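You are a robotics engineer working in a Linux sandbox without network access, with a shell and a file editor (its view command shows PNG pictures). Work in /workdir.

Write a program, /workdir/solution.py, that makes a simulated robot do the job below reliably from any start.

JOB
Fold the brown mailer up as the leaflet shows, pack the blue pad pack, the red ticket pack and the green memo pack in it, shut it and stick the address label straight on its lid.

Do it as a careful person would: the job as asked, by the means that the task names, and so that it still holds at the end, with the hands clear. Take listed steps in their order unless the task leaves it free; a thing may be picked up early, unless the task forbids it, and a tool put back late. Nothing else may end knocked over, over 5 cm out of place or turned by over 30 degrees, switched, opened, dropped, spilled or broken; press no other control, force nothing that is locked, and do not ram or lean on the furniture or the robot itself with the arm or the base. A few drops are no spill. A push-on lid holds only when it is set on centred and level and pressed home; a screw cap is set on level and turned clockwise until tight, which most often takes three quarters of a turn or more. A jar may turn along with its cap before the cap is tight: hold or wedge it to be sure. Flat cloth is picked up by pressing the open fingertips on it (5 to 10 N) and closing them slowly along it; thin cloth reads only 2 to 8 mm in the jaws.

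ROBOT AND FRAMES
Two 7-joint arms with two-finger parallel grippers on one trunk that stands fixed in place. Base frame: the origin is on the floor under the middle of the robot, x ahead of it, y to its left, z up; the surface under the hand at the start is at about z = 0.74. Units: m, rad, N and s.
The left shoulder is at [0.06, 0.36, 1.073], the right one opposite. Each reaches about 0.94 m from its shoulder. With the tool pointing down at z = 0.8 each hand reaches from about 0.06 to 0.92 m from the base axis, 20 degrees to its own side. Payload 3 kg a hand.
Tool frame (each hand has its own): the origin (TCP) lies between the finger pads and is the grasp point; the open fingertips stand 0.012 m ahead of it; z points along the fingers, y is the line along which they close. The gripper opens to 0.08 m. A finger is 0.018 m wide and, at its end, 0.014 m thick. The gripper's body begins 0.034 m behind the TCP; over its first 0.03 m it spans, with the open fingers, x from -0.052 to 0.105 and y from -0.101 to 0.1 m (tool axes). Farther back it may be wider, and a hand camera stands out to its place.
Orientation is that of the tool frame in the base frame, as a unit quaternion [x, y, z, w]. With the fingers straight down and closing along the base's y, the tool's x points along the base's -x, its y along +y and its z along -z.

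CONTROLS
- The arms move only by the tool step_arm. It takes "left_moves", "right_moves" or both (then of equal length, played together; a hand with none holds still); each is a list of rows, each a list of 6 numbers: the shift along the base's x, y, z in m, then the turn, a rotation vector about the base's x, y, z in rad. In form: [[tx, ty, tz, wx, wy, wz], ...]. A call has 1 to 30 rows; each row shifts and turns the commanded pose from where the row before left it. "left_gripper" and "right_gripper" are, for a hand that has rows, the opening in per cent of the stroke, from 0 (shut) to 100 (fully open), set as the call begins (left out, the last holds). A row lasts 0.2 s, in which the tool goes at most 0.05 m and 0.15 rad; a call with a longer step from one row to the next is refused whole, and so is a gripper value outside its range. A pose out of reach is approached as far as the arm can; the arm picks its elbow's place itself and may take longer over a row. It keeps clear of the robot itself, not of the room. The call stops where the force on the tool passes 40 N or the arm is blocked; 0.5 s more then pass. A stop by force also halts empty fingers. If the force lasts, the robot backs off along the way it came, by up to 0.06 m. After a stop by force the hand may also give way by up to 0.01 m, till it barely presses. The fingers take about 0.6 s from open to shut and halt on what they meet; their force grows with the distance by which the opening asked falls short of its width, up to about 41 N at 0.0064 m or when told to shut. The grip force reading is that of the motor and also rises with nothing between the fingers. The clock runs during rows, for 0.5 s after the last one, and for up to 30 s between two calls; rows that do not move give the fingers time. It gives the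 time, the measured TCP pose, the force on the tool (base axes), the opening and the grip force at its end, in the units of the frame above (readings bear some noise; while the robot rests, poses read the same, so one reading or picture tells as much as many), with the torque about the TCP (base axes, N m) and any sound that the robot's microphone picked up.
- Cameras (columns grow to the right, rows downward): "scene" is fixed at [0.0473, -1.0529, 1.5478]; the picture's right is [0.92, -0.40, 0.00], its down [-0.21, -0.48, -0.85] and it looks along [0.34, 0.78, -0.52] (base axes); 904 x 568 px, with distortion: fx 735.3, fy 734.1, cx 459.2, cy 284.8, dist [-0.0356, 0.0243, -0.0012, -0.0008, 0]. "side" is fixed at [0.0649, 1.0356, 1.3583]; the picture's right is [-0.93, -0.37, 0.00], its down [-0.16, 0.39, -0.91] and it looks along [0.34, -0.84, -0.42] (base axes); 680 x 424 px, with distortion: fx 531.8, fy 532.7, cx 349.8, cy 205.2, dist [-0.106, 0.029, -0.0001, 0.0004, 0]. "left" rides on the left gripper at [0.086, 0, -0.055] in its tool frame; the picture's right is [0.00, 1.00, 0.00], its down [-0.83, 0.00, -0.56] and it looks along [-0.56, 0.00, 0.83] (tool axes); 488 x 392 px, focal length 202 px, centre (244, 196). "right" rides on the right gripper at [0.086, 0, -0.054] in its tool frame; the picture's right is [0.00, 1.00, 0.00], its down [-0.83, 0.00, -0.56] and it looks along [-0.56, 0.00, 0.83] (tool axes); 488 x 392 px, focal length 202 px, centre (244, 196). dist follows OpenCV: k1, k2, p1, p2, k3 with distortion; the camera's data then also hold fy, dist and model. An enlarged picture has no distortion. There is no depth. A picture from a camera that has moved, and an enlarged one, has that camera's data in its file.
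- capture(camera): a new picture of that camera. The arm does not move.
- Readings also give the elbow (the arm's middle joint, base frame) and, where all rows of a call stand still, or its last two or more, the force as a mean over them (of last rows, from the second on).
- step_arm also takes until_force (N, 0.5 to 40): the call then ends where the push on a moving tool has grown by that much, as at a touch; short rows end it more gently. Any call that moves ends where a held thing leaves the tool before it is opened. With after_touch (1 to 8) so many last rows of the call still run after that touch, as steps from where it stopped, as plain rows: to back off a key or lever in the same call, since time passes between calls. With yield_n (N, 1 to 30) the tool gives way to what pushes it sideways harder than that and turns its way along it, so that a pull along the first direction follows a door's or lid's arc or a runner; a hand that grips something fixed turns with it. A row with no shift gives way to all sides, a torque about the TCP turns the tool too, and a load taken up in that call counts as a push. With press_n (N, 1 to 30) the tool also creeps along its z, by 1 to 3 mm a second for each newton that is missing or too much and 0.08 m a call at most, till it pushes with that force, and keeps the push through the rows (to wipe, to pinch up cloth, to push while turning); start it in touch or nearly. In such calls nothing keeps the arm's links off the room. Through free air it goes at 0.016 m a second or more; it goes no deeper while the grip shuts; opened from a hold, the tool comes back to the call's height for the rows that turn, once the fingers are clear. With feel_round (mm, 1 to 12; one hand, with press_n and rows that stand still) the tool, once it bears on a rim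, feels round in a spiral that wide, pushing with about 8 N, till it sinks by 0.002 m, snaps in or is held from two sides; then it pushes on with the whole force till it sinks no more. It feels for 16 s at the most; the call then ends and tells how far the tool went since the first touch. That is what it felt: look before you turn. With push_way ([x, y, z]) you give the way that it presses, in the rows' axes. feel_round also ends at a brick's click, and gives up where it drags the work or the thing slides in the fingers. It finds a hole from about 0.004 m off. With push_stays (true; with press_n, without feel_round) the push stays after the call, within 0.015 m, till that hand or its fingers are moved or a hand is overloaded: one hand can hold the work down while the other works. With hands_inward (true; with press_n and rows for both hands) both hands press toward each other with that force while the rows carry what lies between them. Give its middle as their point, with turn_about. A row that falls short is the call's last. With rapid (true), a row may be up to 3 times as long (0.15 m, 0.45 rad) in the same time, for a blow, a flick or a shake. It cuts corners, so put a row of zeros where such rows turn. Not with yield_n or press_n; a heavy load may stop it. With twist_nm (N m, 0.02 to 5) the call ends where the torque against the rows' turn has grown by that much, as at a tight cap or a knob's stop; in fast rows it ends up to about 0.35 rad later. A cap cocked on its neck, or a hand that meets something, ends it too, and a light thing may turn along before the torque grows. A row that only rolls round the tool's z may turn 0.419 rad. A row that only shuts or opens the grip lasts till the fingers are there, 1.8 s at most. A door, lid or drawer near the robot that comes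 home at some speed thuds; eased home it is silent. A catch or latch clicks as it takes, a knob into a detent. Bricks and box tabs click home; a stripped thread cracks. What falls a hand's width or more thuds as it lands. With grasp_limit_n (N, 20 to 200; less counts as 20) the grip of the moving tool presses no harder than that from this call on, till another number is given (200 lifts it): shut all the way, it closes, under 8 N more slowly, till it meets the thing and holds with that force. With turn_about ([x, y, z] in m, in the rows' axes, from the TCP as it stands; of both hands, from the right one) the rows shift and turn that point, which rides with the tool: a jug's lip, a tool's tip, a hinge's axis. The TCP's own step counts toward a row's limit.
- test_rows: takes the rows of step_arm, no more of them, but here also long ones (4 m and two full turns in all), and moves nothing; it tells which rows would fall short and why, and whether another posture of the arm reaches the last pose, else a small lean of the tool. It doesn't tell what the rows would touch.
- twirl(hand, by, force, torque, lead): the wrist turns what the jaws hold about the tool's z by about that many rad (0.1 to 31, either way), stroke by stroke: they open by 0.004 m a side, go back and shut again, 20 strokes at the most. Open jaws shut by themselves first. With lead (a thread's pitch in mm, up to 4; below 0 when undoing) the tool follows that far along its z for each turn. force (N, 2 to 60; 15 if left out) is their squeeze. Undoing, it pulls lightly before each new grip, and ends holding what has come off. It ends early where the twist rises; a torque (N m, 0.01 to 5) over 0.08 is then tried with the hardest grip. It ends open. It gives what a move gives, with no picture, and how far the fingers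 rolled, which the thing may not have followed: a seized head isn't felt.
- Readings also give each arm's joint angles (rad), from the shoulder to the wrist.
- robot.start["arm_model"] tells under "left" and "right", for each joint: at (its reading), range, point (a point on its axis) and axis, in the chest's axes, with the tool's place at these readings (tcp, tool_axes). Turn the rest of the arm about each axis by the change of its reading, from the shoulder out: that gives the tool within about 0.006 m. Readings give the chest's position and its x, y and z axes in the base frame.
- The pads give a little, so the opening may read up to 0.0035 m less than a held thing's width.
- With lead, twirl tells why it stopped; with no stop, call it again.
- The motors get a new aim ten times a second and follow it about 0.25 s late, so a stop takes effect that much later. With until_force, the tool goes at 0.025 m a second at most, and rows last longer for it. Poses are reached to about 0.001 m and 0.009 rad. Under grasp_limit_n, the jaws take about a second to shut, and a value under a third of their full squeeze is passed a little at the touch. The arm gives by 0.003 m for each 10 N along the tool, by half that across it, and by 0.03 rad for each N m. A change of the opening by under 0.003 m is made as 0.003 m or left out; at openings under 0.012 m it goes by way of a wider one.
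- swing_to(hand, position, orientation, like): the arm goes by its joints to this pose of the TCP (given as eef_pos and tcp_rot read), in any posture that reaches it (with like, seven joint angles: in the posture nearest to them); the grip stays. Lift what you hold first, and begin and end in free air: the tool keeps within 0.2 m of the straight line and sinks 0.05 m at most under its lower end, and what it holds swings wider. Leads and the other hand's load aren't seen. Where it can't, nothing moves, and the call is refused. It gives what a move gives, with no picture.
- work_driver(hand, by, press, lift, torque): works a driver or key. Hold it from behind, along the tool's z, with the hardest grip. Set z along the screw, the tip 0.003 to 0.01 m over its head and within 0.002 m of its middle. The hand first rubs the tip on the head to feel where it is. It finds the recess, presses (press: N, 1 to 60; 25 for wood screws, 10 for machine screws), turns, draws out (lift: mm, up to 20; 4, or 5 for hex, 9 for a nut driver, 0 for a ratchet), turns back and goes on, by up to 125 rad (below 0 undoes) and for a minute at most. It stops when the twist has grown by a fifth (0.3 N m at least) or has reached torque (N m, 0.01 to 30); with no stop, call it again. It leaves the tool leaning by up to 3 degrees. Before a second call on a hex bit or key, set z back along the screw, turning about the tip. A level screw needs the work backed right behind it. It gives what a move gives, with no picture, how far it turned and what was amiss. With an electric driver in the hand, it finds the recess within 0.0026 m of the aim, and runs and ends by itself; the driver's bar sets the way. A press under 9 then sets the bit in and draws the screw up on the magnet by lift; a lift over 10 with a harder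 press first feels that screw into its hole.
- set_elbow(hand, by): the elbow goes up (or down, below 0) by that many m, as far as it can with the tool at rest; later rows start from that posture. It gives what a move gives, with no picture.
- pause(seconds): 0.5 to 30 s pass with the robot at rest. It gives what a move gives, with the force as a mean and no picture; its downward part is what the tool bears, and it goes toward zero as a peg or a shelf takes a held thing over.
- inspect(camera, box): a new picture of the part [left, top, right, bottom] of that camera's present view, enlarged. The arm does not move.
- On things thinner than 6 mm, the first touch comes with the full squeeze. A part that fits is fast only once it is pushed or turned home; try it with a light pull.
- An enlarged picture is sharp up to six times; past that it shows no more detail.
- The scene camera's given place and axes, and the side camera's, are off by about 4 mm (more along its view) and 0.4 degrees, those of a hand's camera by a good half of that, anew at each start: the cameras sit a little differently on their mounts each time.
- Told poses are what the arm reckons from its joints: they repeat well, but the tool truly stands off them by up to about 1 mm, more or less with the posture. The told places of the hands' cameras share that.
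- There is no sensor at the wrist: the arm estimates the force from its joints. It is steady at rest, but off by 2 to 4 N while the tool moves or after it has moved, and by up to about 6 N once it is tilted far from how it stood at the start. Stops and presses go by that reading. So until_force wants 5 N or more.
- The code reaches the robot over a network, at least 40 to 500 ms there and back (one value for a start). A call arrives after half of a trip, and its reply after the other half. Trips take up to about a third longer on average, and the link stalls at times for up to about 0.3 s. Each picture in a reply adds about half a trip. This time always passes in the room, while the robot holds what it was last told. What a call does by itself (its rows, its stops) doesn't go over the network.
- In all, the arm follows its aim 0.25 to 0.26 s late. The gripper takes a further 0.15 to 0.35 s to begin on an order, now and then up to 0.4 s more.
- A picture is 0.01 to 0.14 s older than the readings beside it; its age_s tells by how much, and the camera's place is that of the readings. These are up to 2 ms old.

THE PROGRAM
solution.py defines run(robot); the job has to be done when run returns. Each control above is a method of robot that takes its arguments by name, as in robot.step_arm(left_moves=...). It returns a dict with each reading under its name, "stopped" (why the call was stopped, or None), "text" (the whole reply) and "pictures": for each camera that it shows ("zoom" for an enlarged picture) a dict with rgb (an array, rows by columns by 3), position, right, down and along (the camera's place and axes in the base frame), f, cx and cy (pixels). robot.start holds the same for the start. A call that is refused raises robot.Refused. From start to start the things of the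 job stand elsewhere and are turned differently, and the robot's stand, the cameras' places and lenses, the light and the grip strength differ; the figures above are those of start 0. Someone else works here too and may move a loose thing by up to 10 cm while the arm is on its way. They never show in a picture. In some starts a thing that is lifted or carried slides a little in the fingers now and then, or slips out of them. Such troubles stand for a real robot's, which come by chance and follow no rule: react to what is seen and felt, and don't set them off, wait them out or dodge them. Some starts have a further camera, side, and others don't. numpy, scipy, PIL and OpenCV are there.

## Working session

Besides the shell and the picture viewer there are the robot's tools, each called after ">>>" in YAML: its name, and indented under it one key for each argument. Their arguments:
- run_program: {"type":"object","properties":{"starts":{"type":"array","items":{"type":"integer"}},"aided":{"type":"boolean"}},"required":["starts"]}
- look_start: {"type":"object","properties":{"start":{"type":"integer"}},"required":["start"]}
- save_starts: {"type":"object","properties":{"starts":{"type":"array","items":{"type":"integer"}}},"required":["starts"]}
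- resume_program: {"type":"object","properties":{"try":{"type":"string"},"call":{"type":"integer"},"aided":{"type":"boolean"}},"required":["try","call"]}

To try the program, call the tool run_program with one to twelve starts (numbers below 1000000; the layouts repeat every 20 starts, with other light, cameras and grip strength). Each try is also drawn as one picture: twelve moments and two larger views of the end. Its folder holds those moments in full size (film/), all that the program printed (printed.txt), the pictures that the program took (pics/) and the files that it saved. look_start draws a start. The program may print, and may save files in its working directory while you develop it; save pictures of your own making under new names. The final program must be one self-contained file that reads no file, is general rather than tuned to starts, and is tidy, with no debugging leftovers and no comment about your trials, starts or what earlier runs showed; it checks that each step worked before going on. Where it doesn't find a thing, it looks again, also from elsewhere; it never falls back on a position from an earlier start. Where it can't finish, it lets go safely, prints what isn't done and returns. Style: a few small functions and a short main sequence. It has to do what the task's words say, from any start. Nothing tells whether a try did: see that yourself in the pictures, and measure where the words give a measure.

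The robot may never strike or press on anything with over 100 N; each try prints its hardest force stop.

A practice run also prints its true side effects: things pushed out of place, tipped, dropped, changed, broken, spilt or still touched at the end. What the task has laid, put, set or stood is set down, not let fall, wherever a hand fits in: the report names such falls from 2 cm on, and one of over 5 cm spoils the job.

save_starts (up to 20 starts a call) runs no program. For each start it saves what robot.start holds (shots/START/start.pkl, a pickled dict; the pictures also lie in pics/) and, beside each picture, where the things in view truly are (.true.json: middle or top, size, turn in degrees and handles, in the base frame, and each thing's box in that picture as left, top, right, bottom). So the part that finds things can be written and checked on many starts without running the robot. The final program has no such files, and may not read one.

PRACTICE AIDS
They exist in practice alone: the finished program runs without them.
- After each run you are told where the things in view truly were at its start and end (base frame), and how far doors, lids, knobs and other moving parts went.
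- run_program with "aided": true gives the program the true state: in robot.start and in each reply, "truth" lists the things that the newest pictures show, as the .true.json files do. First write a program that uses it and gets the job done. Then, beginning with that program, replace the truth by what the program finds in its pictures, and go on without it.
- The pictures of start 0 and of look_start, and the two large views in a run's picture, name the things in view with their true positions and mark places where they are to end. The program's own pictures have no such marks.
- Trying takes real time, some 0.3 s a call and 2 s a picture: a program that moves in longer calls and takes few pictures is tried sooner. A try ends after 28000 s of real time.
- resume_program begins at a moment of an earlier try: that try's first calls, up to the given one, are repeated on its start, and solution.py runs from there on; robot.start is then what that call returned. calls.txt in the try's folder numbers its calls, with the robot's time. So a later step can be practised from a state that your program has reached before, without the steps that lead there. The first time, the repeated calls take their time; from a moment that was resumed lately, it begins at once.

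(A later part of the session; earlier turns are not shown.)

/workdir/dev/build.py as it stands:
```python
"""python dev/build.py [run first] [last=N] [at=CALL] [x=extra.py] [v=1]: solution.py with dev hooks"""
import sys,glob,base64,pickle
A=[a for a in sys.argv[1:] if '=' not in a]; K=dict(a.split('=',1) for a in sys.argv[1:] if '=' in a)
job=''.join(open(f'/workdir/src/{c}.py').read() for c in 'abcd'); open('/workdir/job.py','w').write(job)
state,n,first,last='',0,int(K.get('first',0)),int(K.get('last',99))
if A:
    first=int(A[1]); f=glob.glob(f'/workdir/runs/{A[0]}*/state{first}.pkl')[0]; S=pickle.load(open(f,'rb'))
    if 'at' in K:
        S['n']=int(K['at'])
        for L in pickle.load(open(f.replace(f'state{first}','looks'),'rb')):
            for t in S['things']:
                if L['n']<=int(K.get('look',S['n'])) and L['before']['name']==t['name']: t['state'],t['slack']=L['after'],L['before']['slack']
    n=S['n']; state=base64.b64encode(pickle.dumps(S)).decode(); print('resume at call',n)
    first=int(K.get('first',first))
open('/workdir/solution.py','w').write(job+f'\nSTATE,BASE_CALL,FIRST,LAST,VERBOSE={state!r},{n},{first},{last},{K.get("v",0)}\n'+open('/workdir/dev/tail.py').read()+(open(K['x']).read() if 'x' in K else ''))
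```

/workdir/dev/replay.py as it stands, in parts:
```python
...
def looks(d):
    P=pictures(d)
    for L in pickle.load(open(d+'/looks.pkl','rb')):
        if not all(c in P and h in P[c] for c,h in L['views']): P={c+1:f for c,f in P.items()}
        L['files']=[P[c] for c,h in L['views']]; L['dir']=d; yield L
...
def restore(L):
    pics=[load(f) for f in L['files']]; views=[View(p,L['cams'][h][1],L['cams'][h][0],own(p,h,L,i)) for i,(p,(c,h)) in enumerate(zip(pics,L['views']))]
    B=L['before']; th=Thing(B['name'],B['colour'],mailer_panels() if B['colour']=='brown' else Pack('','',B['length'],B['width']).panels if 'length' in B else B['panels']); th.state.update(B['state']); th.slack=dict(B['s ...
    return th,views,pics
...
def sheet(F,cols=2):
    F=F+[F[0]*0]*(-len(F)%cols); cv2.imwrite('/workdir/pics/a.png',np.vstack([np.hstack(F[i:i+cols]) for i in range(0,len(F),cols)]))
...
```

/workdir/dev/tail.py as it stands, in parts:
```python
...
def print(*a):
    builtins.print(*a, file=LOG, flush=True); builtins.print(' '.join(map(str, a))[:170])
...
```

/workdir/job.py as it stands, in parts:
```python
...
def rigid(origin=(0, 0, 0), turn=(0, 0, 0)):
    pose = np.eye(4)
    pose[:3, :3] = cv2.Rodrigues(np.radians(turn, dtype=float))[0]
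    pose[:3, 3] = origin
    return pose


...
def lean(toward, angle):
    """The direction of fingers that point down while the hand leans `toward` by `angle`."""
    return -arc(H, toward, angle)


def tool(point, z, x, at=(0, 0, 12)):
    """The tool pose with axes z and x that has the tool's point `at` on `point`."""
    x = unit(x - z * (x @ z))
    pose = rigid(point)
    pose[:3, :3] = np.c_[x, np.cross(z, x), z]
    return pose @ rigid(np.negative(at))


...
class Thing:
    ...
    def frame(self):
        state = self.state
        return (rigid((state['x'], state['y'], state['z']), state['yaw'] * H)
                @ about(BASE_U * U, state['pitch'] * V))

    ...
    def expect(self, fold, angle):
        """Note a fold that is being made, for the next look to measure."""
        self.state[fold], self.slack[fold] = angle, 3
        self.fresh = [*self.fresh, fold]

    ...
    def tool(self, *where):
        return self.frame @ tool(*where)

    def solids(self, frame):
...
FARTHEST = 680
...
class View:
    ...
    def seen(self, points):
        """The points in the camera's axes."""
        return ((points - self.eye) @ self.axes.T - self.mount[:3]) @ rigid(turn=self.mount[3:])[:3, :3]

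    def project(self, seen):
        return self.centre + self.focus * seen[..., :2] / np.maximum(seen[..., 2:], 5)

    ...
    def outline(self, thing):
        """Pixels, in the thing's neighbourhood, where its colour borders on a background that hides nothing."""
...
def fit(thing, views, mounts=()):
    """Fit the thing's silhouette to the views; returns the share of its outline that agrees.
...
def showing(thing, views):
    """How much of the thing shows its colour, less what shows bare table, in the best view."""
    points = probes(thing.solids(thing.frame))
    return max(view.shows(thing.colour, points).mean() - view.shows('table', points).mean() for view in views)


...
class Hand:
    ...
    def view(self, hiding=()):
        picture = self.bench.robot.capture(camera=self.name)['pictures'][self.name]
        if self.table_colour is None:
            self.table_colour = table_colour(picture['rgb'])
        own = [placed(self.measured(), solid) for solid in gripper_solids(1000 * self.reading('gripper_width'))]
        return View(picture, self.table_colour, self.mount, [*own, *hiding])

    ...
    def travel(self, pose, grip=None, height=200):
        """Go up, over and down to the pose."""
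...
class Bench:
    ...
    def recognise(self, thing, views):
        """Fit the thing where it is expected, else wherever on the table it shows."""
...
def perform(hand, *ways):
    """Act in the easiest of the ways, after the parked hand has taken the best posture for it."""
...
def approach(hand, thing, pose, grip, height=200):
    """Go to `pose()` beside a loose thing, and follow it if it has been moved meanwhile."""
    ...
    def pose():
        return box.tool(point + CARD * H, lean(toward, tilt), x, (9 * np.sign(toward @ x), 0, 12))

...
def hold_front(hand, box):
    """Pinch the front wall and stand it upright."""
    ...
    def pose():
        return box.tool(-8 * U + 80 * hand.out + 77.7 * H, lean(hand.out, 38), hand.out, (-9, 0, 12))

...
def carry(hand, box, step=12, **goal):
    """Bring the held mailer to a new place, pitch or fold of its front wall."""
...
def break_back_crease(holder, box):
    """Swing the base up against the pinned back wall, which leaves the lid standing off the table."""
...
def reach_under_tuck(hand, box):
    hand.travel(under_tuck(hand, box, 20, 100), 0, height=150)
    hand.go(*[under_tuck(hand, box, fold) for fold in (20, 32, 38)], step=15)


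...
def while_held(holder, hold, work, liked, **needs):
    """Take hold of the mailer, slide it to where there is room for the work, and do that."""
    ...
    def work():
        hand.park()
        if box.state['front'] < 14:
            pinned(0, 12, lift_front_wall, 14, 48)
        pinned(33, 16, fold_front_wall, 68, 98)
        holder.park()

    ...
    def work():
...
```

```bash
cd /workdir && head -40 runs/095_start101/log.txt; echo ......; head -60 runs/095_start103/log.txt; cat dev/replay.py; cat dev/relook.py
```

```text
== 0 find the things #0 0s cpu 0
 #12 27s survey blue [539.3 323.8  11.1] q1.00 s0.75
 #12 27s survey red [583.7 220.   14.3] q0.88 s0.83
 #12 27s survey green [340.6 359.   65.5] q0.94 s0.79
 #12 27s survey white [ 501.5 -228.9   15.2] q0.92 s1.00 slope0 pitch0 z76
== 1 make room #12 27s cpu 16
 #14 27s make_room blue [539.2 323.9  11. ] q1.00 s0.75
 #14 27s make_room red [582.9 222.5  12.8] q0.88 s0.75
 #14 27s make_room green [341.5 358.5  65.2] q0.89 s0.50
 #18 54s fetch blue [541.7 323.9  11. ] q1.00 s0.75
 #30 89s make_room blue [677.4 284.  -67.2] q1.00 s0.75
 #34 102s fetch red [585.8 220.6  14.4] q0.97 s0.67
 #44 127s make_room red NOT FOUND [680. 400.   0.] q0.00 s0.58
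 #47 138s make_room red NOT FOUND [680. 400.   0.] q0.00 s0.58
 #50 149s make_room red NOT FOUND [680. 400.   0.] q0.00 s0.58
make room: cannot find the red ticket pack
 #52 149s make_room blue [677.3 284.4 -67.2] q1.00 s0.75
 #52 149s make_room red NOT FOUND [680. 400.   0.] q0.00 s0.58
 #52 149s make_room green [341.3 358.9  65.2] q0.92 s0.50
 #55 164s make_room red NOT FOUND [680. 400.   0.] q0.00 s0.58
 #58 174s make_room red NOT FOUND [680. 400.   0.] q0.00 s0.58
make room: cannot find the red ticket pack
 #60 174s make_room blue [677.  284.  -67.3] q1.00 s0.75
 #60 174s make_room red NOT FOUND [680. 400.   0.] q0.00 s0.50
 #60 174s make_room green [340.  358.9  65.6] q0.84 s0.42
 #63 189s make_room red NOT FOUND [680. 400.   0.] q0.00 s0.50
 #66 199s make_room red NOT FOUND [680. 400.   0.] q0.00 s0.50
make room: cannot find the red ticket pack
 #68 199s make_room blue [677.  284.1 -67.2] q1.00 s0.75
 #68 199s make_room red NOT FOUND [680. 400.   0.] q0.00 s0.50
 #68 199s make_room green [341.7 358.5  65.1] q0.92 s0.42
 #71 213s make_room red NOT FOUND [680. 400.   0.] q0.00 s0.50
 #74 224s make_room red NOT FOUND [680. 400.   0.] q0.00 s0.50
make room: cannot find the red ticket pack
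 #76 224s make_room blue [677.1 284.2 -67.3] q1.00 s0.75
 #76 224s make_room red NOT FOUND [680. 400.   0.] q0.00 s0.67
 #76 224s make_room green [340.3 359.2  65.6] q0.88 s0.42
 #79 238s make_room red NOT FOUND [680. 400.   0.] q0.00 s0.67
 #82 248s make_room red NOT FOUND [680. 400.   0.] q0.00 s0.67
make room: cannot find the red ticket pack
......
== 0 find the things #0 0s cpu 0
 #12 24s survey blue [555.6 288.2 -13.8] q0.99 s0.75
 #12 24s survey red [640.2 170.1 -14.7] q0.80 s0.83
 #12 24s survey green [341.9 314.3 -21.8] q0.91 s0.83
 #12 24s survey white [ 526.6 -269.7  -18.7] q0.95 s1.00 slope0 pitch0 z76
== 1 make room #12 24s cpu 16
 #14 24s make_room blue [555.8 288.6 -13.7] q1.00 s0.75
 #14 24s make_room red [640.7 171.7 -15.1] q0.87 s0.83
 #14 24s make_room green [342.6 315.9 -20.5] q1.00 s0.67
== 2 raise the front wall #14 24s cpu 19
 #16 24s locate_all brown [372.3 -19.8  -5.8] q0.99 s0.98 
 #16 24s locate_all blue [555.8 288.6 -13.7] q1.00 s0.75
 #16 24s locate_all red [640.7 171.7 -15.1] q0.87 s0.83
 #16 24s locate_all green [342.6 315.9 -20.6] q1.00 s0.67
  place [350.3  30.2  -5.8]
 #19 49s drag brown [372.7 -19.2  -5.8] q0.87 s0.80 
   #21 drag touch [1, 1] stopped in row 7 (left hand): the force on the tool changed by as much as was asked; the commanded p
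 #27 67s drag brown [347.4  18.   -6.4] q1.00 s0.98 
  place [349.4  28.   -6.4]
 #32 78s pin brown [347.7  16.3  -6.3] q0.93 s0.80 
   #34 pin touch [3, 2] stopped in row 7 (left hand): the force on the tool changed by as much as was asked; the commanded p
   #39 lift_front_wall touch [13, 3] stopped in row 11 (right hand): the force on the tool changed by as much as was asked; the commanded
 #46 114s crease brown [351.   16.8  -5.9] q0.91 s0.80 front=26
 #50 120s pin brown [351.1  16.2  -5.8] q0.91 s0.80 
   #52 pin touch [3, 1] stopped in row 7 (left hand): the force on the tool changed by as much as was asked; the commanded p
 #63 162s crease brown [351.9  15.4  -5.7] q0.72 s0.84 front=84
== 3 raise the back wall #65 171s cpu 25
 #67 171s locate_all brown [351.8  16.9  -5.6] q1.00 s0.98 
 #67 171s locate_all blue [555.7 289.4 -13.8] q1.00 s0.75
 #67 171s locate_all red [640.6 172.  -15. ] q0.87 s0.83
 #67 171s locate_all green [343.  317.6 -21.1] q0.82 s0.83
  place [390.   -8.   -7.5]
 #71 182s hold_front brown [351.5  15.9  -5.8] q0.94 s0.96 
 #78 193s action brown [388.7  -8.3  -7.2] q0.97 s0.91 
 #81 200s pin brown [389.8  -8.   -7.3] q0.91 s0.45 
   #83 pin touch [2, 2] 
 #95 234s pin brown [384.5 -10.   -9.2] q0.85 s0.66 back=36
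 #98 240s pin brown [375.7 -13.3  -9.6] q0.93 s0.68 
 #101 245s pin brown [370.3 -15.2 -10. ] q0.91 s0.70 
 #104 250s pin brown NOT FOUND [370.3 -15.2 -10. ] q0.31 s0.38 
 #107 257s pin brown NOT FOUND [370.3 -15.2 -10. ] q0.31 s0.38 
 #110 270s pin brown NOT FOUND [370.3 -15.2 -10. ] q0.20 s0.38 
raise the back wall: cannot find the brown mailer
 #115 286s locate_all brown NOT FOUND [370.3 -15.2 -10. ] q0.33 s0.41 
 #115 286s locate_all blue [555.7 288.8 -13.7] q1.00 s0.75
 #115 286s locate_all red [640.8 171.7 -15.2] q0.88 s0.83
 #115 286s locate_all green [342.  315.  -21.6] q0.86 s0.83
 #118 300s locate_all brown NOT FOUND [370.3 -15.2 -10. ] q0.41 s0.41 
 #121 313s locate_all brown NOT FOUND [370.3 -15.2 -10. ] q0.45 s0.41 
raise the back wall: cannot find the brown mailer
 #123 313s locate_all brown NOT FOUND [370.3 -15.2 -10. ] q0.31 s0.39 
 #123 313s locate_all blue [555.8 288.6 -13.7] q1.00 s0.75
 #123 313s locate_all red [640.8 171.7 -15.1] q0.88 s0.83
 #123 313s locate_all green [342.7 316.1 -21.1] q0.99 s0.75
 #126 334s locate_all brown NOT FOUND [370.3 -15.2 -10. ] q0.33 s0.39 
 #129 348s locate_all brown NOT FOUND [370.3 -15.2 -10. ] q0.45 s0.39 
raise the back wall: cannot find the brown mailer
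 #131 348s locate_all brown NOT FOUND [370.3 -15.2 -10. ] q0.31 s0.41 
 #131 348s locate_all blue [555.8 288.9 -13.7] q1.00 s0.75
 #131 348s locate_all red [640.8 171.8 -15.1] q0.87 s0.75
"""python dev/replay.py run call [colour] : redo a look, draw it"""
import sys,glob,pickle,time; sys.path[:0]=['/workdir','/workdir/dev']
from job import *; from tools import load
np.set_printoptions(precision=1,suppress=True,linewidth=200)
SHORT=lambda n:(n.replace('brown mailer ','').replace('lid wing','wing').replace('wall top','top').replace(' wall','').replace(' flap',''))
def pictures(d):
    calls=[int(l.split()[0]) for l in open(d+'/calls.txt') if l.split()[-1] in('capture','inspect')]
    fs=sorted(f for f in glob.glob(d+'/pics/*.png') if '/000_' not in f)
    return dict(zip(calls[len(calls)-len(fs):],fs))
def looks(d):
    P=pictures(d)
    for L in pickle.load(open(d+'/looks.pkl','rb')):
        if not all(c in P and h in P[c] for c,h in L['views']): P={c+1:f for c,f in P.items()}
        L['files']=[P[c] for c,h in L['views']]; L['dir']=d; yield L
def own(p,h,L,i):
    r,d,a=[np.array(p[k]) for k in('right','down','along')]; T=np.eye(4); T[:3,:3]=np.c_[-.829*d-.559*a,r,-.559*d+.829*a]; T[:3,3]=1000*np.array(p['position'])-TABLE-T[:3,:3]@[86,0,-54.5]
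    w=L['widths'][i] if 'widths' in L else 80 if T[2,3]>200 else 3 if L['before']['state'].get('back',0)>60 else 65
    return [placed(T,s) for s in gripper_solids(w)]
def restore(L):
    pics=[load(f) for f in L['files']]; views=[View(p,L['cams'][h][1],L['cams'][h][0],own(p,h,L,i)) for i,(p,(c,h)) in enumerate(zip(pics,L['views']))]
    B=L['before']; th=Thing(B['name'],B['colour'],mailer_panels() if B['colour']=='brown' else Pack('','',B['length'],B['width']).panels if 'length' in B else B['panels']); th.state.update(B['state']); th.slack=dict(B['slack']); th.fresh=list(B['fresh'])
    return th,views,pics
def draw(views,th,pics,sc=.75):
    F=[]
    for v,p in zip(views,pics):
        im=cv2.resize(p['rgb'][:,:,::-1],None,fx=2,fy=2)
        for s in th.solids(th.frame): cv2.polylines(im,[cv2.convexHull(np.clip(v.project(v.seen(s)),-3000,3000).astype(np.float32)).astype(np.int32)],True,(255,255,0),1)
        for x,y in v.outline(th).astype(int): cv2.circle(im,(int(x),int(y)),2,(255,0,255),-1)
        F.append(cv2.resize(im,None,fx=sc,fy=sc,interpolation=cv2.INTER_AREA))
    return F
def sheet(F,cols=2):
    F=F+[F[0]*0]*(-len(F)%cols); cv2.imwrite('/workdir/pics/a.png',np.vstack([np.hstack(F[i:i+cols]) for i in range(0,len(F),cols)]))
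def versus(th,T):
    t=T.get(th.name); o=''
    if t: e=th.place-[1000*t['centre'][0],1000*t['centre'][1],t['yaw']+90*(th.colour in('brown','white'))]; e[2]=(e[2]+90)%180-90; o=f"err{e} tilt{th.state['pitch']:.0f}/{t['tilt']}"
    now={SHORT(n):t['now'] for n,t in T.items() if 'now' in t}
    return o+' '+' '.join(f'{k}={th.state[k]:.0f}/{now[k]:.0f}' for k in th.panels if k in now and (k in th.fresh or abs(now[k]-th.state[k])>3))
if __name__=='__main__':
    d=glob.glob(f'/workdir/runs/{sys.argv[1]}*')[0]; F=[]; col=(sys.argv[3:] or ['brown'])[0]
    for n in eval(sys.argv[2]+','):
        L=[L for L in looks(d) if L['n']==n and L['before']['colour']==col][0]; th,views,pics=restore(L)
        q=fit(th,views); print(n,th.place,f'q{q:.2f} s{showing(th,views):.2f}',versus(th,L['truth'])); F+=draw(views,th,pics)
    sheet(F)
"""python dev/relook.py runs... : redo all looks with the present code"""
from replay import *
from multiprocessing import Pool
def one(L):
    th,views,pics=restore(L); q=fit(th,views); s=showing(th,views); t=L['truth'].get(th.name); e=0
    if t: e=th.place-[1000*t['centre'][0],1000*t['centre'][1],t['yaw']+90*(th.colour in('brown','white'))]; e[2]=(e[2]+90)%180-90; e=np.abs(e).max()
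    now={SHORT(n):t['now'] for n,t in L['truth'].items() if 'now' in t}; f=max([abs(now[k]-th.state[k]) for k in th.fresh if k in now],default=0)
    return th.colour,q,s,e,f,f"{L['dir'][-12:]} #{L['n']} {th.colour} q{q:.2f} s{s:.2f} "+versus(th,L['truth'])
if __name__=='__main__':
    K=dict(a.split('=') for a in sys.argv[1:] if '=' in a)
    Ls=[L for r in sys.argv[1:] if '=' not in r for d in sorted(glob.glob(f'/workdir/runs/{r}*')) for L in looks(d) if L['before']['colour'] in K.get('c','brown blue red green white') and (L['before']['state']['x'] or 0) and ('fresh' not in K or L['before']['fresh']) and (L['before']['colour']=='brown' or L['ok'])]
    with Pool(2) as P: R=P.map(one,Ls)
    for r in R:
        if r[1]<float(K.get('q',.7)) or r[2]<float(K.get('s',.45)) or r[3]>float(K.get('e',4)) or r[4]>float(K.get('f',5)): print(r[5])
    for c in sorted({r[0] for r in R}):
        A=np.array([r[1:5] for r in R if r[0]==c]); print(c,len(A),'q/s 10%',np.percentile(A[:,:2],10,axis=0).round(2).tolist(),'err 90%',np.percentile(A[:,2:],90,axis=0).round(1))
```

View /workdir/runs/095_start103/film.png

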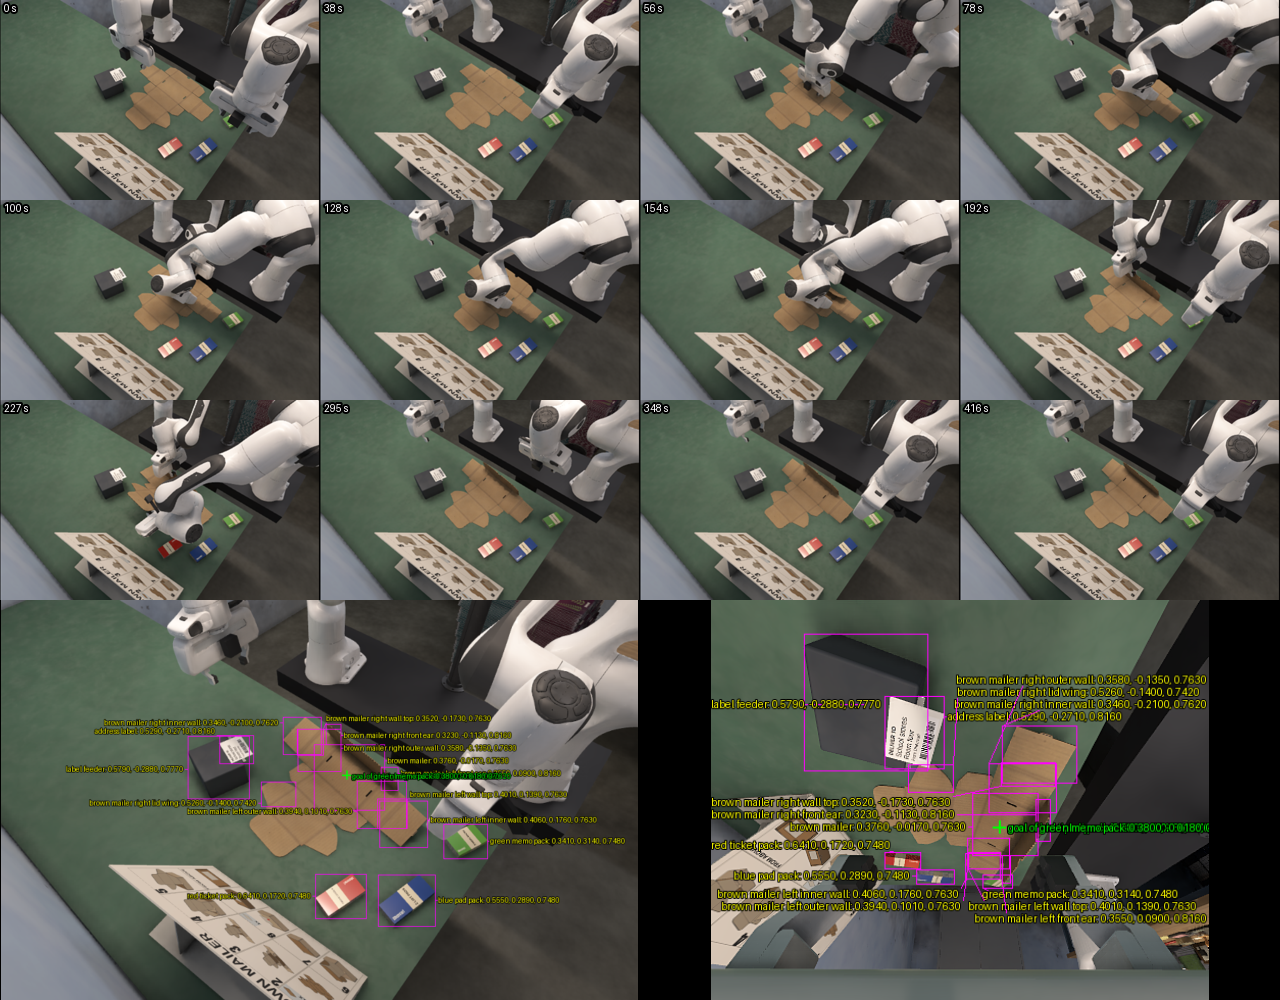

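```bash
cd /workdir && export OMP_NUM_THREADS=1 OPENBLAS_NUM_THREADS=1 && python dev/replay.py 095_start103 95,101,104 && sed -n 78,116p runs/095_start103/calls.txt | cut -c1-150; grep -h "pin brown" runs/09[05]*/log.txt | grep "back=" | cut -c1-140
```

```text
95 [384.6 -10.   -9.3] q0.85 s0.66  
101 [370.4 -15.3 -10. ] q0.91 s0.70  
104 [372.2 -11.8  -8.6] q0.39 s0.43  
78 194.2 s capture
79 199.6 s step_arm
80 199.9 s capture
81 200.4 s capture
82 202.5 s step_arm
83 204.6 s step_arm
84 207.2 s step_arm
85 211.2 s step_arm
86 213.9 s step_arm
87 217.1 s step_arm
88 219.7 s step_arm
89 224.6 s step_arm
90 227.2 s step_arm
91 229.6 s step_arm
92 231.4 s step_arm
93 234.4 s step_arm
94 234.8 s capture
95 235.3 s capture
96 239.9 s step_arm
97 240.2 s capture
98 240.8 s capture
99 245.0 s step_arm
100 245.3 s capture
101 245.9 s capture
102 249.7 s step_arm
103 250.0 s capture
104 250.6 s capture
105 257.4 s step_arm
106 257.7 s capture
107 258.2 s capture
108 265.8 s step_arm
109 266.1 s capture
110 270.2 s step_arm
111 277.4 s step_arm
112 279.8 s step_arm
113 286.4 s step_arm
114 286.8 s capture
115 287.3 s capture
116 295.2 s step_arm
 #137 300s pin brown [412.   12.6  -2.1] q0.79 s0.66 err[ 3.   0.6 -1.1] tilt2 back=37/33
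 #150 374s pin brown [475.3  61.1   6.1] q0.79 s0.66 err[ 3.3  2.1 -0.9] tilt2 back=37/33
 #153 325s pin brown [474.1  16.3  13.4] q0.70 s0.66 err[ 2.1  3.3 -1.6] tilt3 front=85/80 back=37/32
 #122 266s pin brown [426.9  76.   -8.9] q0.79 s0.64 err[ 3.9  1.  -0.9] tilt2 back=38/33
 #123 269s pin brown [472.1  14.2  14. ] q0.75 s0.68 err[ 0.1  1.2 -1. ] tilt3 back=38/32
 #118 305s pin brown [424.6  60.6  -9.6] q0.89 s0.66 err[ 3.6 -0.4 -0.6] tilt2 front=89/84 back=37/33
 #137 342s pin brown [424.6  -9.   -1.4] q0.82 s0.70 err[ 2.6  2.  -0.4] tilt2 front=80/84 back=37/33
 #128 262s pin brown [438.7  26.9  -0.9] q0.74 s0.66 err[ 4.7  0.9 -0.9] tilt3 back=39/32
 #138 305s pin brown [446.2  25.3   7.3] q0.65 s0.64 back=39
 #137 320s pin brown [ 436.9 -132.3   13.1] q0.78 s0.66 back=37
 #95 234s pin brown [384.5 -10.   -9.2] q0.85 s0.66 back=36
 #95 231s pin brown [449.2 -10.1   5.8] q0.78 s0.64 back=37
 #132 298s pin brown [425.7  98.   -8.7] q0.76 s0.66 back=40
 #144 329s pin brown [452.4 195.1  -1.2] q0.77 s0.66 back=39
 #150 390s pin brown [427.1 -34.4   6.5] q0.79 s0.66 back=40
```

View /workdir/pics/a.png

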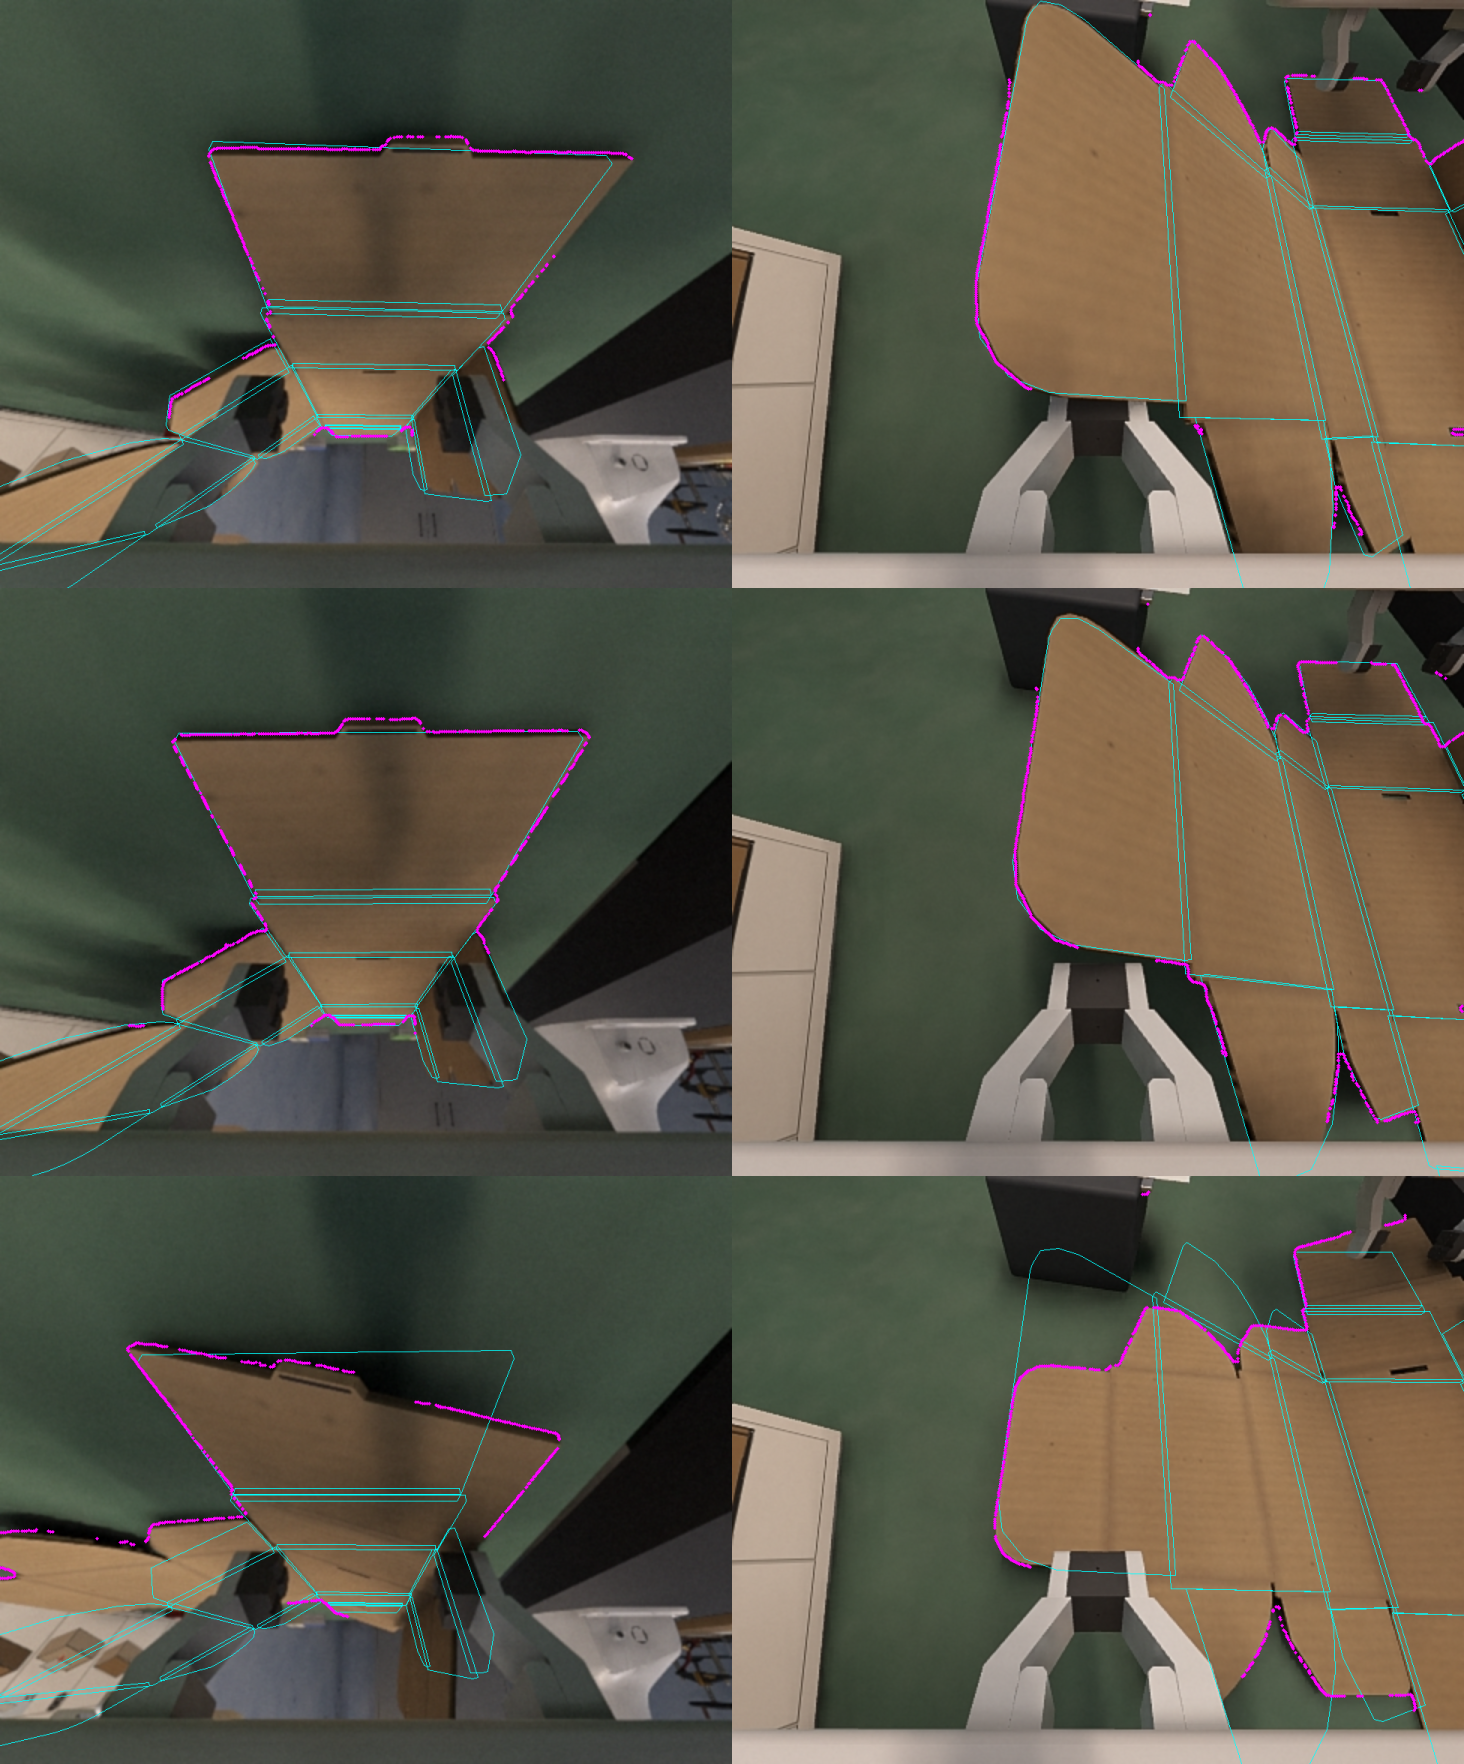

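```bash
cd /workdir && export OMP_NUM_THREADS=1 OPENBLAS_NUM_THREADS=1 && cat > dev/packlook.py <<'E'
"""python dev/packlook.py run:call:colour ... : crop of each view round the pack"""
from replay import *
F=[]
for a in sys.argv[1:]:
    r,n,col=a.split(':'); d=glob.glob(f'/workdir/runs/{r}*')[0]
    L=[L for L in looks(d) if L['n']==int(n) and L['before']['colour']==col][0]; th,views,pics=restore(L)
    p0=th.place; near=[v for v in views if v.seen(th.frame[:3,3])[2]<FARTHEST]
    q=fit(th,near) if near else -1
    print(a,p0,'->',th.place,f'q{q:.2f} s{showing(th,near or views):.2f}','depth',[round(v.seen(th.frame[:3,3])[2]) for v in views],'n',[len(v.outline(th)) for v in views])
    for v,p in list(zip(views,pics))[-2:]:
        im=cv2.resize(p['rgb'][:,:,::-1],None,fx=2,fy=2); m=im.copy(); m[v.masks[col]]=(255,0,255)
        for s in th.solids(th.frame): cv2.polylines(im,[cv2.convexHull(np.clip(v.project(v.seen(s)),-3000,3000).astype(np.float32)).astype(np.int32)],True,(255,255,0),1)
        for x,y in v.outline(th).astype(int): cv2.circle(im,(int(x),int(y)),1,(255,0,255),-1)
        c=np.clip(v.project(v.seen(th.frame[:3,3])),130,[976-130,784-130]).astype(int)
        F+=[i[c[1]-130:c[1]+130,c[0]-130:c[0]+130] for i in (im,m)]
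sheet(F,4)
E
cd dev && python packlook.py 095_start101:44:red 095_start101:47:red 095_start107:41:red 095_start106:115:red 095_start102:161:blue
```

```text
095_start101:44:red [680. 400.   0.] -> [680. 400.   0.] q0.00 s0.00 depth [786, 198] n [55, 0]
095_start101:47:red [680. 400.   0.] -> [680. 400.   0.] q0.00 s0.00 depth [786, 198, 427] n [55, 0, 0]
095_start107:41:red [540. 260.   0.] -> [539.3 260.9   0.9] q1.00 s0.17 depth [773, 206] n [87, 116]
095_start106:115:red [436.9 461.5   0.6] -> [436.4 461.1   0.4] q1.00 s0.17 depth [773, 206] n [78, 141]
095_start102:161:blue [679.5 270.2 -23.4] -> [678.4 270.1 -23.3] q1.00 s0.08 depth [787, 195] n [65, 86]
```

View /workdir/pics/a.png

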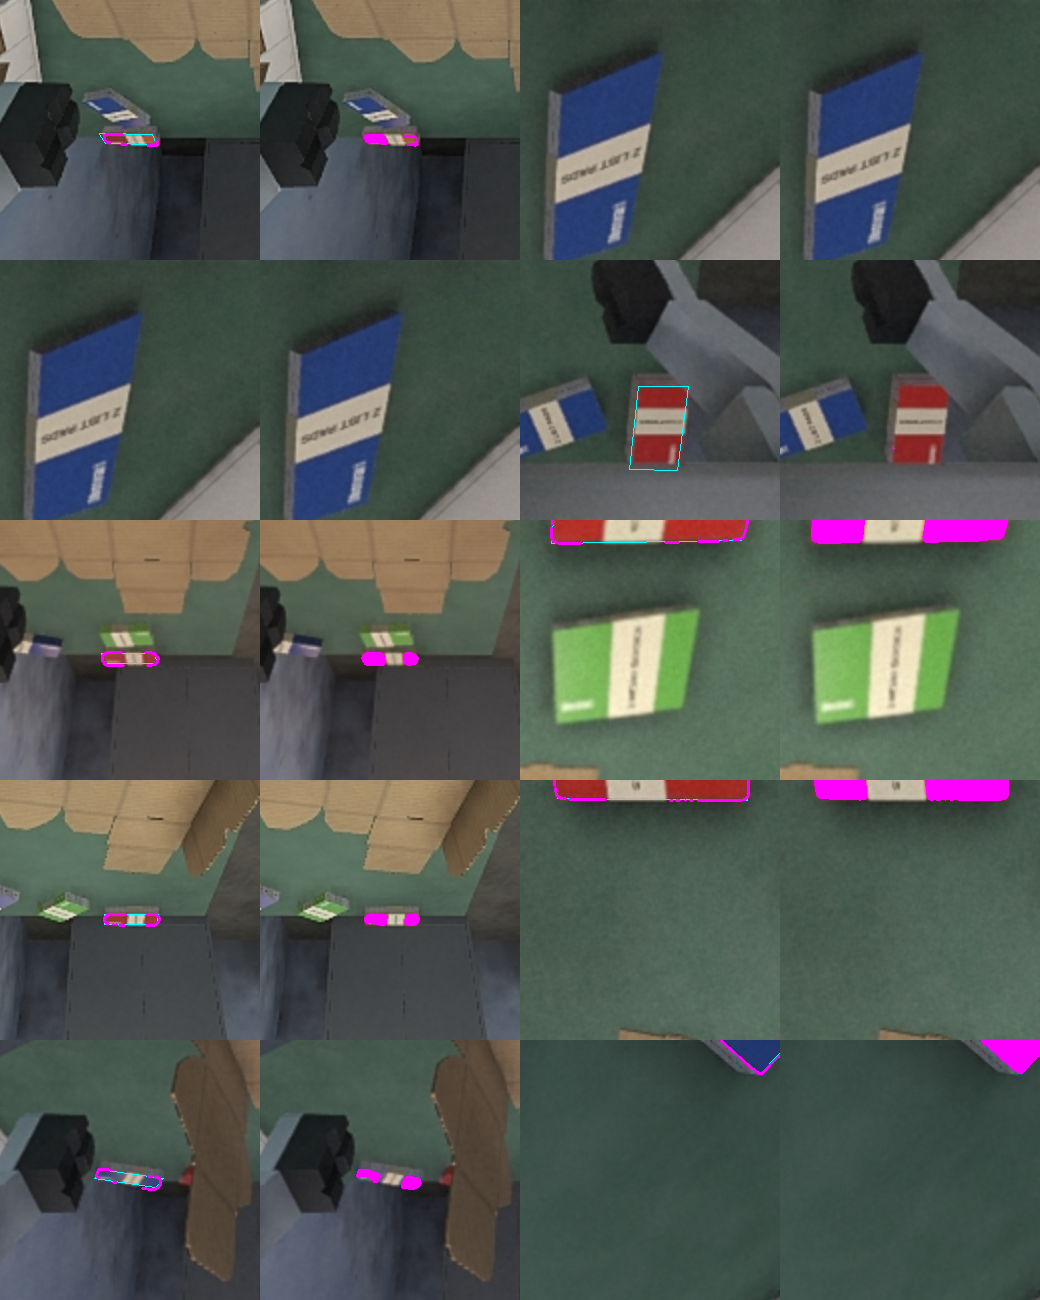

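```bash
cd /workdir && export OMP_NUM_THREADS=1 OPENBLAS_NUM_THREADS=1
python - <<'E'
import sys; sys.path.insert(0,'dev'); from sub import sub
sub('b','''    def park(self):
        """Stand off beside the mailer, with the camera on it."""
        point = (470, self.bench.mailer.state['y'] + 290 * self.sign, 260)
        self.travel(tool(point, lean(self.out, 12), self.out), grip=80)
        self.parked = True

    def look_down(self):
''','''    def stand_off(self, x, y):
        self.travel(tool((x, y, 260), lean(self.out, 12), self.out), grip=80)

    def park(self):
        """Stand off beside the mailer, with the camera on it."""
        self.stand_off(470, self.bench.mailer.state['y'] + 290 * self.sign)
        self.parked = True

    def look_at(self, thing):
        """Bring the camera over the thing, as far as the hand can on its own side of the mailer."""
        x, y, _ = thing.place
        self.stand_off(np.clip(x, 400, 560), self.sign * max(self.sign * y + 60,
                                                             self.sign * self.bench.mailer.state['y'] + 200))

    def look_down(self):
''')
sub('c','''        for hand in self.hands[::-1]:
            if missing and hand.parked:
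                hand.look_down()
                self.views.append(hand.view())
                hand.park()
                missing = [thing for thing in missing if not self.recognise(thing, self.views)]
''','''        for hand in self.hands[::-1]:
            for stand in (lambda: hand.look_at(missing[0]), hand.look_down):
                if missing and hand.parked:
                    stand()
                    self.views.append(hand.view())
                    hand.park()
                    missing = [thing for thing in missing if not self.recognise(thing, self.views)]
''')
sub('c','''def approach(hand, thing, pose, grip, height=200):
    """Go to `pose()` beside a loose thing, and follow it if it has been moved meanwhile."""''','''def approach(hand, thing, pose, grip, height=200, play=4):
    """Go to `pose()` beside a loose thing, and follow it if it has moved by more than `play` meanwhile."""''')
sub('c','''np.abs(thing.place - before).max() < 4:
            return''','''np.abs(thing.place - before).max() < play:
            return''')
sub('c','''    approach(hand, box, lambda: rigid(30 * H) @ pose(), grip)
''','''    approach(hand, box, lambda: rigid(30 * H) @ pose(), grip, play=14)
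''')
sub('d','''def raise_back_wall(bench):
    box, hand, holder = bench.mailer, bench.left, bench.right
''','''def find_lie(bench):
    """With its back wall part way up, the mailer may rest on its base or have tipped over onto its lid."""
    box, views = bench.mailer, [hand.view() for hand in bench.hands]

    def agreement(lie):
        trial = copy(box)
        trial.state = {**box.state, **lie}
        return fit(trial, views)

    box.fresh = []
    lies = [dict(back=fold, pitch=fold * (fold < 35)) for fold in (0, 8, 16, 24, 32, 42, 55, 68, 80)]
    box.state.update(max(lies, key=agreement))


def raise_back_wall(bench):
    box, hand, holder = bench.mailer, bench.left, bench.right
''')
sub('d','''        break_back_crease(holder, box)
        box.expect('back', 25)
        reach_under_tuck(hand, box)
''','''        if box.state['back'] < 20:
            box.slack['back'] = 3
            break_back_crease(holder, box)
        reach_under_tuck(hand, box)
''')
sub('d','''    while_held(holder, hold_front, work, (470, 20, 13))
''','''    if 'back' in box.slack:
        find_lie(bench)
    if box.state['pitch'] > 4:
        perform(holder, lambda: (hold_front(holder, box), carry(holder, box, pitch=0), work()))
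    else:
        while_held(holder, hold_front, work, (470, 20, 13))
''')
E
cat > dev/e.py <<'E'
def SETUP(bench):
    bench.mailer.slack['back'] = 3
    for h in bench.hands: h.parked = True
E
python dev/build.py 095_start103 3 at=113 look=101 last=5 x=dev/e.py
```

```text
resume at call 113
```

>>> resume_program:
  try: "095_start103"
  call: 113
  aided: true

```text
start 103: the program ran to its end; ended at 590 s after 108 calls; force stops 1, the hardest at 40 N; side effects: none; picture: runs/096_start103/film.png
truly, at the start (base frame, m): brown mailer middle [0.373, -0.021, 0.741], turned -95.0 degrees; blue pad pack middle [0.555, 0.289, 0.748], turned 167.0 degrees; brown mailer inside top [0.377, -0.021, 0.743], turned -95.0 degrees; red ticket pack middle [0.641, 0.172, 0.748], turned -15.0 degrees; green memo pack middle [0.341, 0.314, 0.748], turned 158.0 degrees; address label middle [0.529, -0.271, 0.816], turned -108.0 degrees; brown mailer right lid wing middle [0.534, -0.135, 0.741], turned to 0.0 degrees (shut 90.0, open 0.0); brown mailer lid middle [0.544, -0.037, 0.741], turned to -0.0 degrees (shut 90.0, open 0.0); brown mailer right back ear middle [0.448, -0.131, 0.741], turned to 0.0 degrees (shut 90.0, open 0.0); brown mailer back wall middle [0.459, -0.029, 0.741], turned to -0.0 degrees (shut 90.0, open 0.0); brown mailer tuck flap middle [0.625, -0.045, 0.741], turned to -0.0 degrees (shut 90.0, open 0.0); label feeder middle [0.579, -0.288, 0.777], turned -108.0 degrees; brown mailer left lid wing middle [0.553, 0.061, 0.741], turned to 0.0 degrees (shut 90.0, open 0.0); brown mailer right outer wall middle [0.361, -0.139, 0.741], turned to -0.0 degrees (shut 90.0, open 0.0); brown mailer right wall top middle [0.358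, -0.178, 0.741], turned to -0.0 degrees (shut 90.0, open 0.0); brown mailer left back ear middle [0.467, 0.073, 0.741], turned to 0.0 degrees (shut 90.0, open 0.0)
truly, at the end (base frame, m): brown mailer middle [0.438, -0.021, 0.741], turned -90.0 degrees; blue pad pack middle [0.555, 0.289, 0.748], turned 167.0 degrees; brown mailer inside top [0.442, -0.021, 0.743], turned -90.0 degrees; red ticket pack middle [0.641, 0.172, 0.748], turned -15.0 degrees; green memo pack middle [0.341, 0.314, 0.748], turned 158.0 degrees; address label middle [0.529, -0.271, 0.816], turned -108.0 degrees; brown mailer left lid wing middle [0.494, 0.078, 0.862], turned to -1.2 degrees (shut 90.0, open 0.0); brown mailer right lid wing middle [0.494, -0.119, 0.862], turned to 0.3 degrees (shut 90.0, open 0.0); label feeder middle [0.579, -0.288, 0.777], turned -108.0 degrees; brown mailer left wall top middle [0.437, 0.059, 0.813], turned to 89.9 degrees (shut 90.0, open 0.0); brown mailer right inner wall middle [0.439, -0.217, 0.742], turned to 0.3 degrees (shut 90.0, open 0.0); brown mailer tuck flap middle [0.496, -0.021, 0.944], turned to 3.2 degrees (shut 90.0, open 0.0); brown mailer right wall top middle [0.439, -0.179, 0.742], turned to -0.1 degrees (shut 90.0, open 0.0); brown mailer right back ear middle [0.491, -0.123, 0.776], turned to -0.6 degrees (shut 90.0, open 0.0); brown mailer left outer wall middle [0.437, 0.063, 0.777], turned to 89.6 degrees (shut 90.0, open 0.0); brown mailer left back ear middle [0.467, 0.059, 0.776], turned to 89.4 degrees (shut 90.0, open 0.0)
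truly, parts that move: brown mailer right lid wing turns from 90 (shut) to 0 (open) degrees: 0 at the start, 0 to 0.3 on the way, 0.3 at the end; brown mailer lid turns from 90 (shut) to 0 (open) degrees: -0 at the start, -1.5 to 11.9 on the way, -1.4 at the end; brown mailer right back ear turns from 90 (shut) to 0 (open) degrees: 0 at the start, -14.9 to 0.1 on the way, -0.6 at the end; brown mailer back wall turns from 90 (shut) to 0 (open) degrees: -0 at the start, -0 to 143.4 on the way, 88.5 at the end; brown mailer tuck flap turns from 90 (shut) to 0 (open) degrees: -0 at the start, -0 to 15.9 on the way, 3.2 at the end; brown mailer left lid wing turns from 90 (shut) to 0 (open) degrees: 0 at the start, -1.5 to 0.3 on the way, -1.2 at the end; brown mailer right outer wall turns from 90 (shut) to 0 (open) degrees: -0 at the start, -0 to 2.7 on the way, 0.4 at the end; brown mailer right wall top turns from 90 (shut) to 0 (open) degrees: -0 at the start, -0.4 to 0.8 on the way, -0.1 at the end
   #160 hold_front stopped in row 3 (right hand): the force on the tool passed its limit at 40 N (the reading []
   #207 squeeze_side stopped in row 5 (left hand): the held thing left the tool; the commanded pose is now the  []
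END #221 590s cpu 13
```

```bash
cd /workdir && cat runs/096_start103/log.txt | cut -c1-220; sed -n 156,164p runs/096_start103/calls.txt
```

```text
== 3 raise the back wall #113 286s cpu 0
 #119 296s hold_front brown [371.2 -16.5  -9.2] q0.98 s0.82 err[-4.8  0.5 -0.2] tilt24 
 #130 324s pin brown [370.4 -16.6 -11.4] q0.80 s0.66 err[ 3.4  1.4 -1.4] tilt2 back=37/33
   #132 pin touch [1, 1] 
 #140 359s work brown [365.5 -17.6 -10.4] q0.95 s0.93 err[-0.5  0.4 -0.4] back=80/78
 #149 397s crease brown [365.2 -17.4 -10.3] q0.95 s0.84 err[-0.8  0.6 -0.3] back=86/84
== 4 close the left side #151 404s cpu 7
 #153 404s locate_all brown [365.5 -17.1 -10.3] q0.99 s0.98 err[ 0.5  0.9 -0.3] 
 #153 404s locate_all blue [555.6 288.5 -13.7] q1.00 s0.75 err[ 0.6 -0.5 -0.7]
 #153 404s locate_all red [640.6 171.5 -15.1] q0.87 s0.75 err[-0.4 -0.5 -0.1]
 #153 404s locate_all green [342.2 315.3 -21.1] q1.00 s0.75 err[1.2 1.3 0.9]
  place [438. -20.   0.]
 #157 414s hold_front brown [364.4 -18.8 -10.5] q0.96 s0.88 err[-0.6 -0.8 -0.5] 
   #160 hold_front stopped in row 3 (right hand): the force on the tool passed its limit at 40 N (the reading []
 #165 427s action brown [437.3 -20.6  -0.5] q0.80 s0.59 err[-0.7 -0.6 -0.5] 
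 #177 464s crease brown [437.5 -19.9  -0.3] q0.99 s0.77 err[-1.5  0.1 -0.3] back=69/69 lbe=90
 #184 488s crease brown [437.2 -20.   -0.4] q1.00 s0.82 err[-1.8  0.  -0.4] lfe=90/89
   #207 squeeze_side stopped in row 5 (left hand): the held thing left the tool; the commanded pose is now the  []
   #213 lock_side left F [-3.1 -0.1 17.6]
   #215 lock_side  ['heard: click']
END #221 590s cpu 13
156 414.4 s capture
157 415.0 s capture
158 417.3 s step_arm
159 420.1 s step_arm
160 421.5 s step_arm
161 423.1 s step_arm
162 425.8 s step_arm
163 427.4 s step_arm
164 427.7 s capture
```

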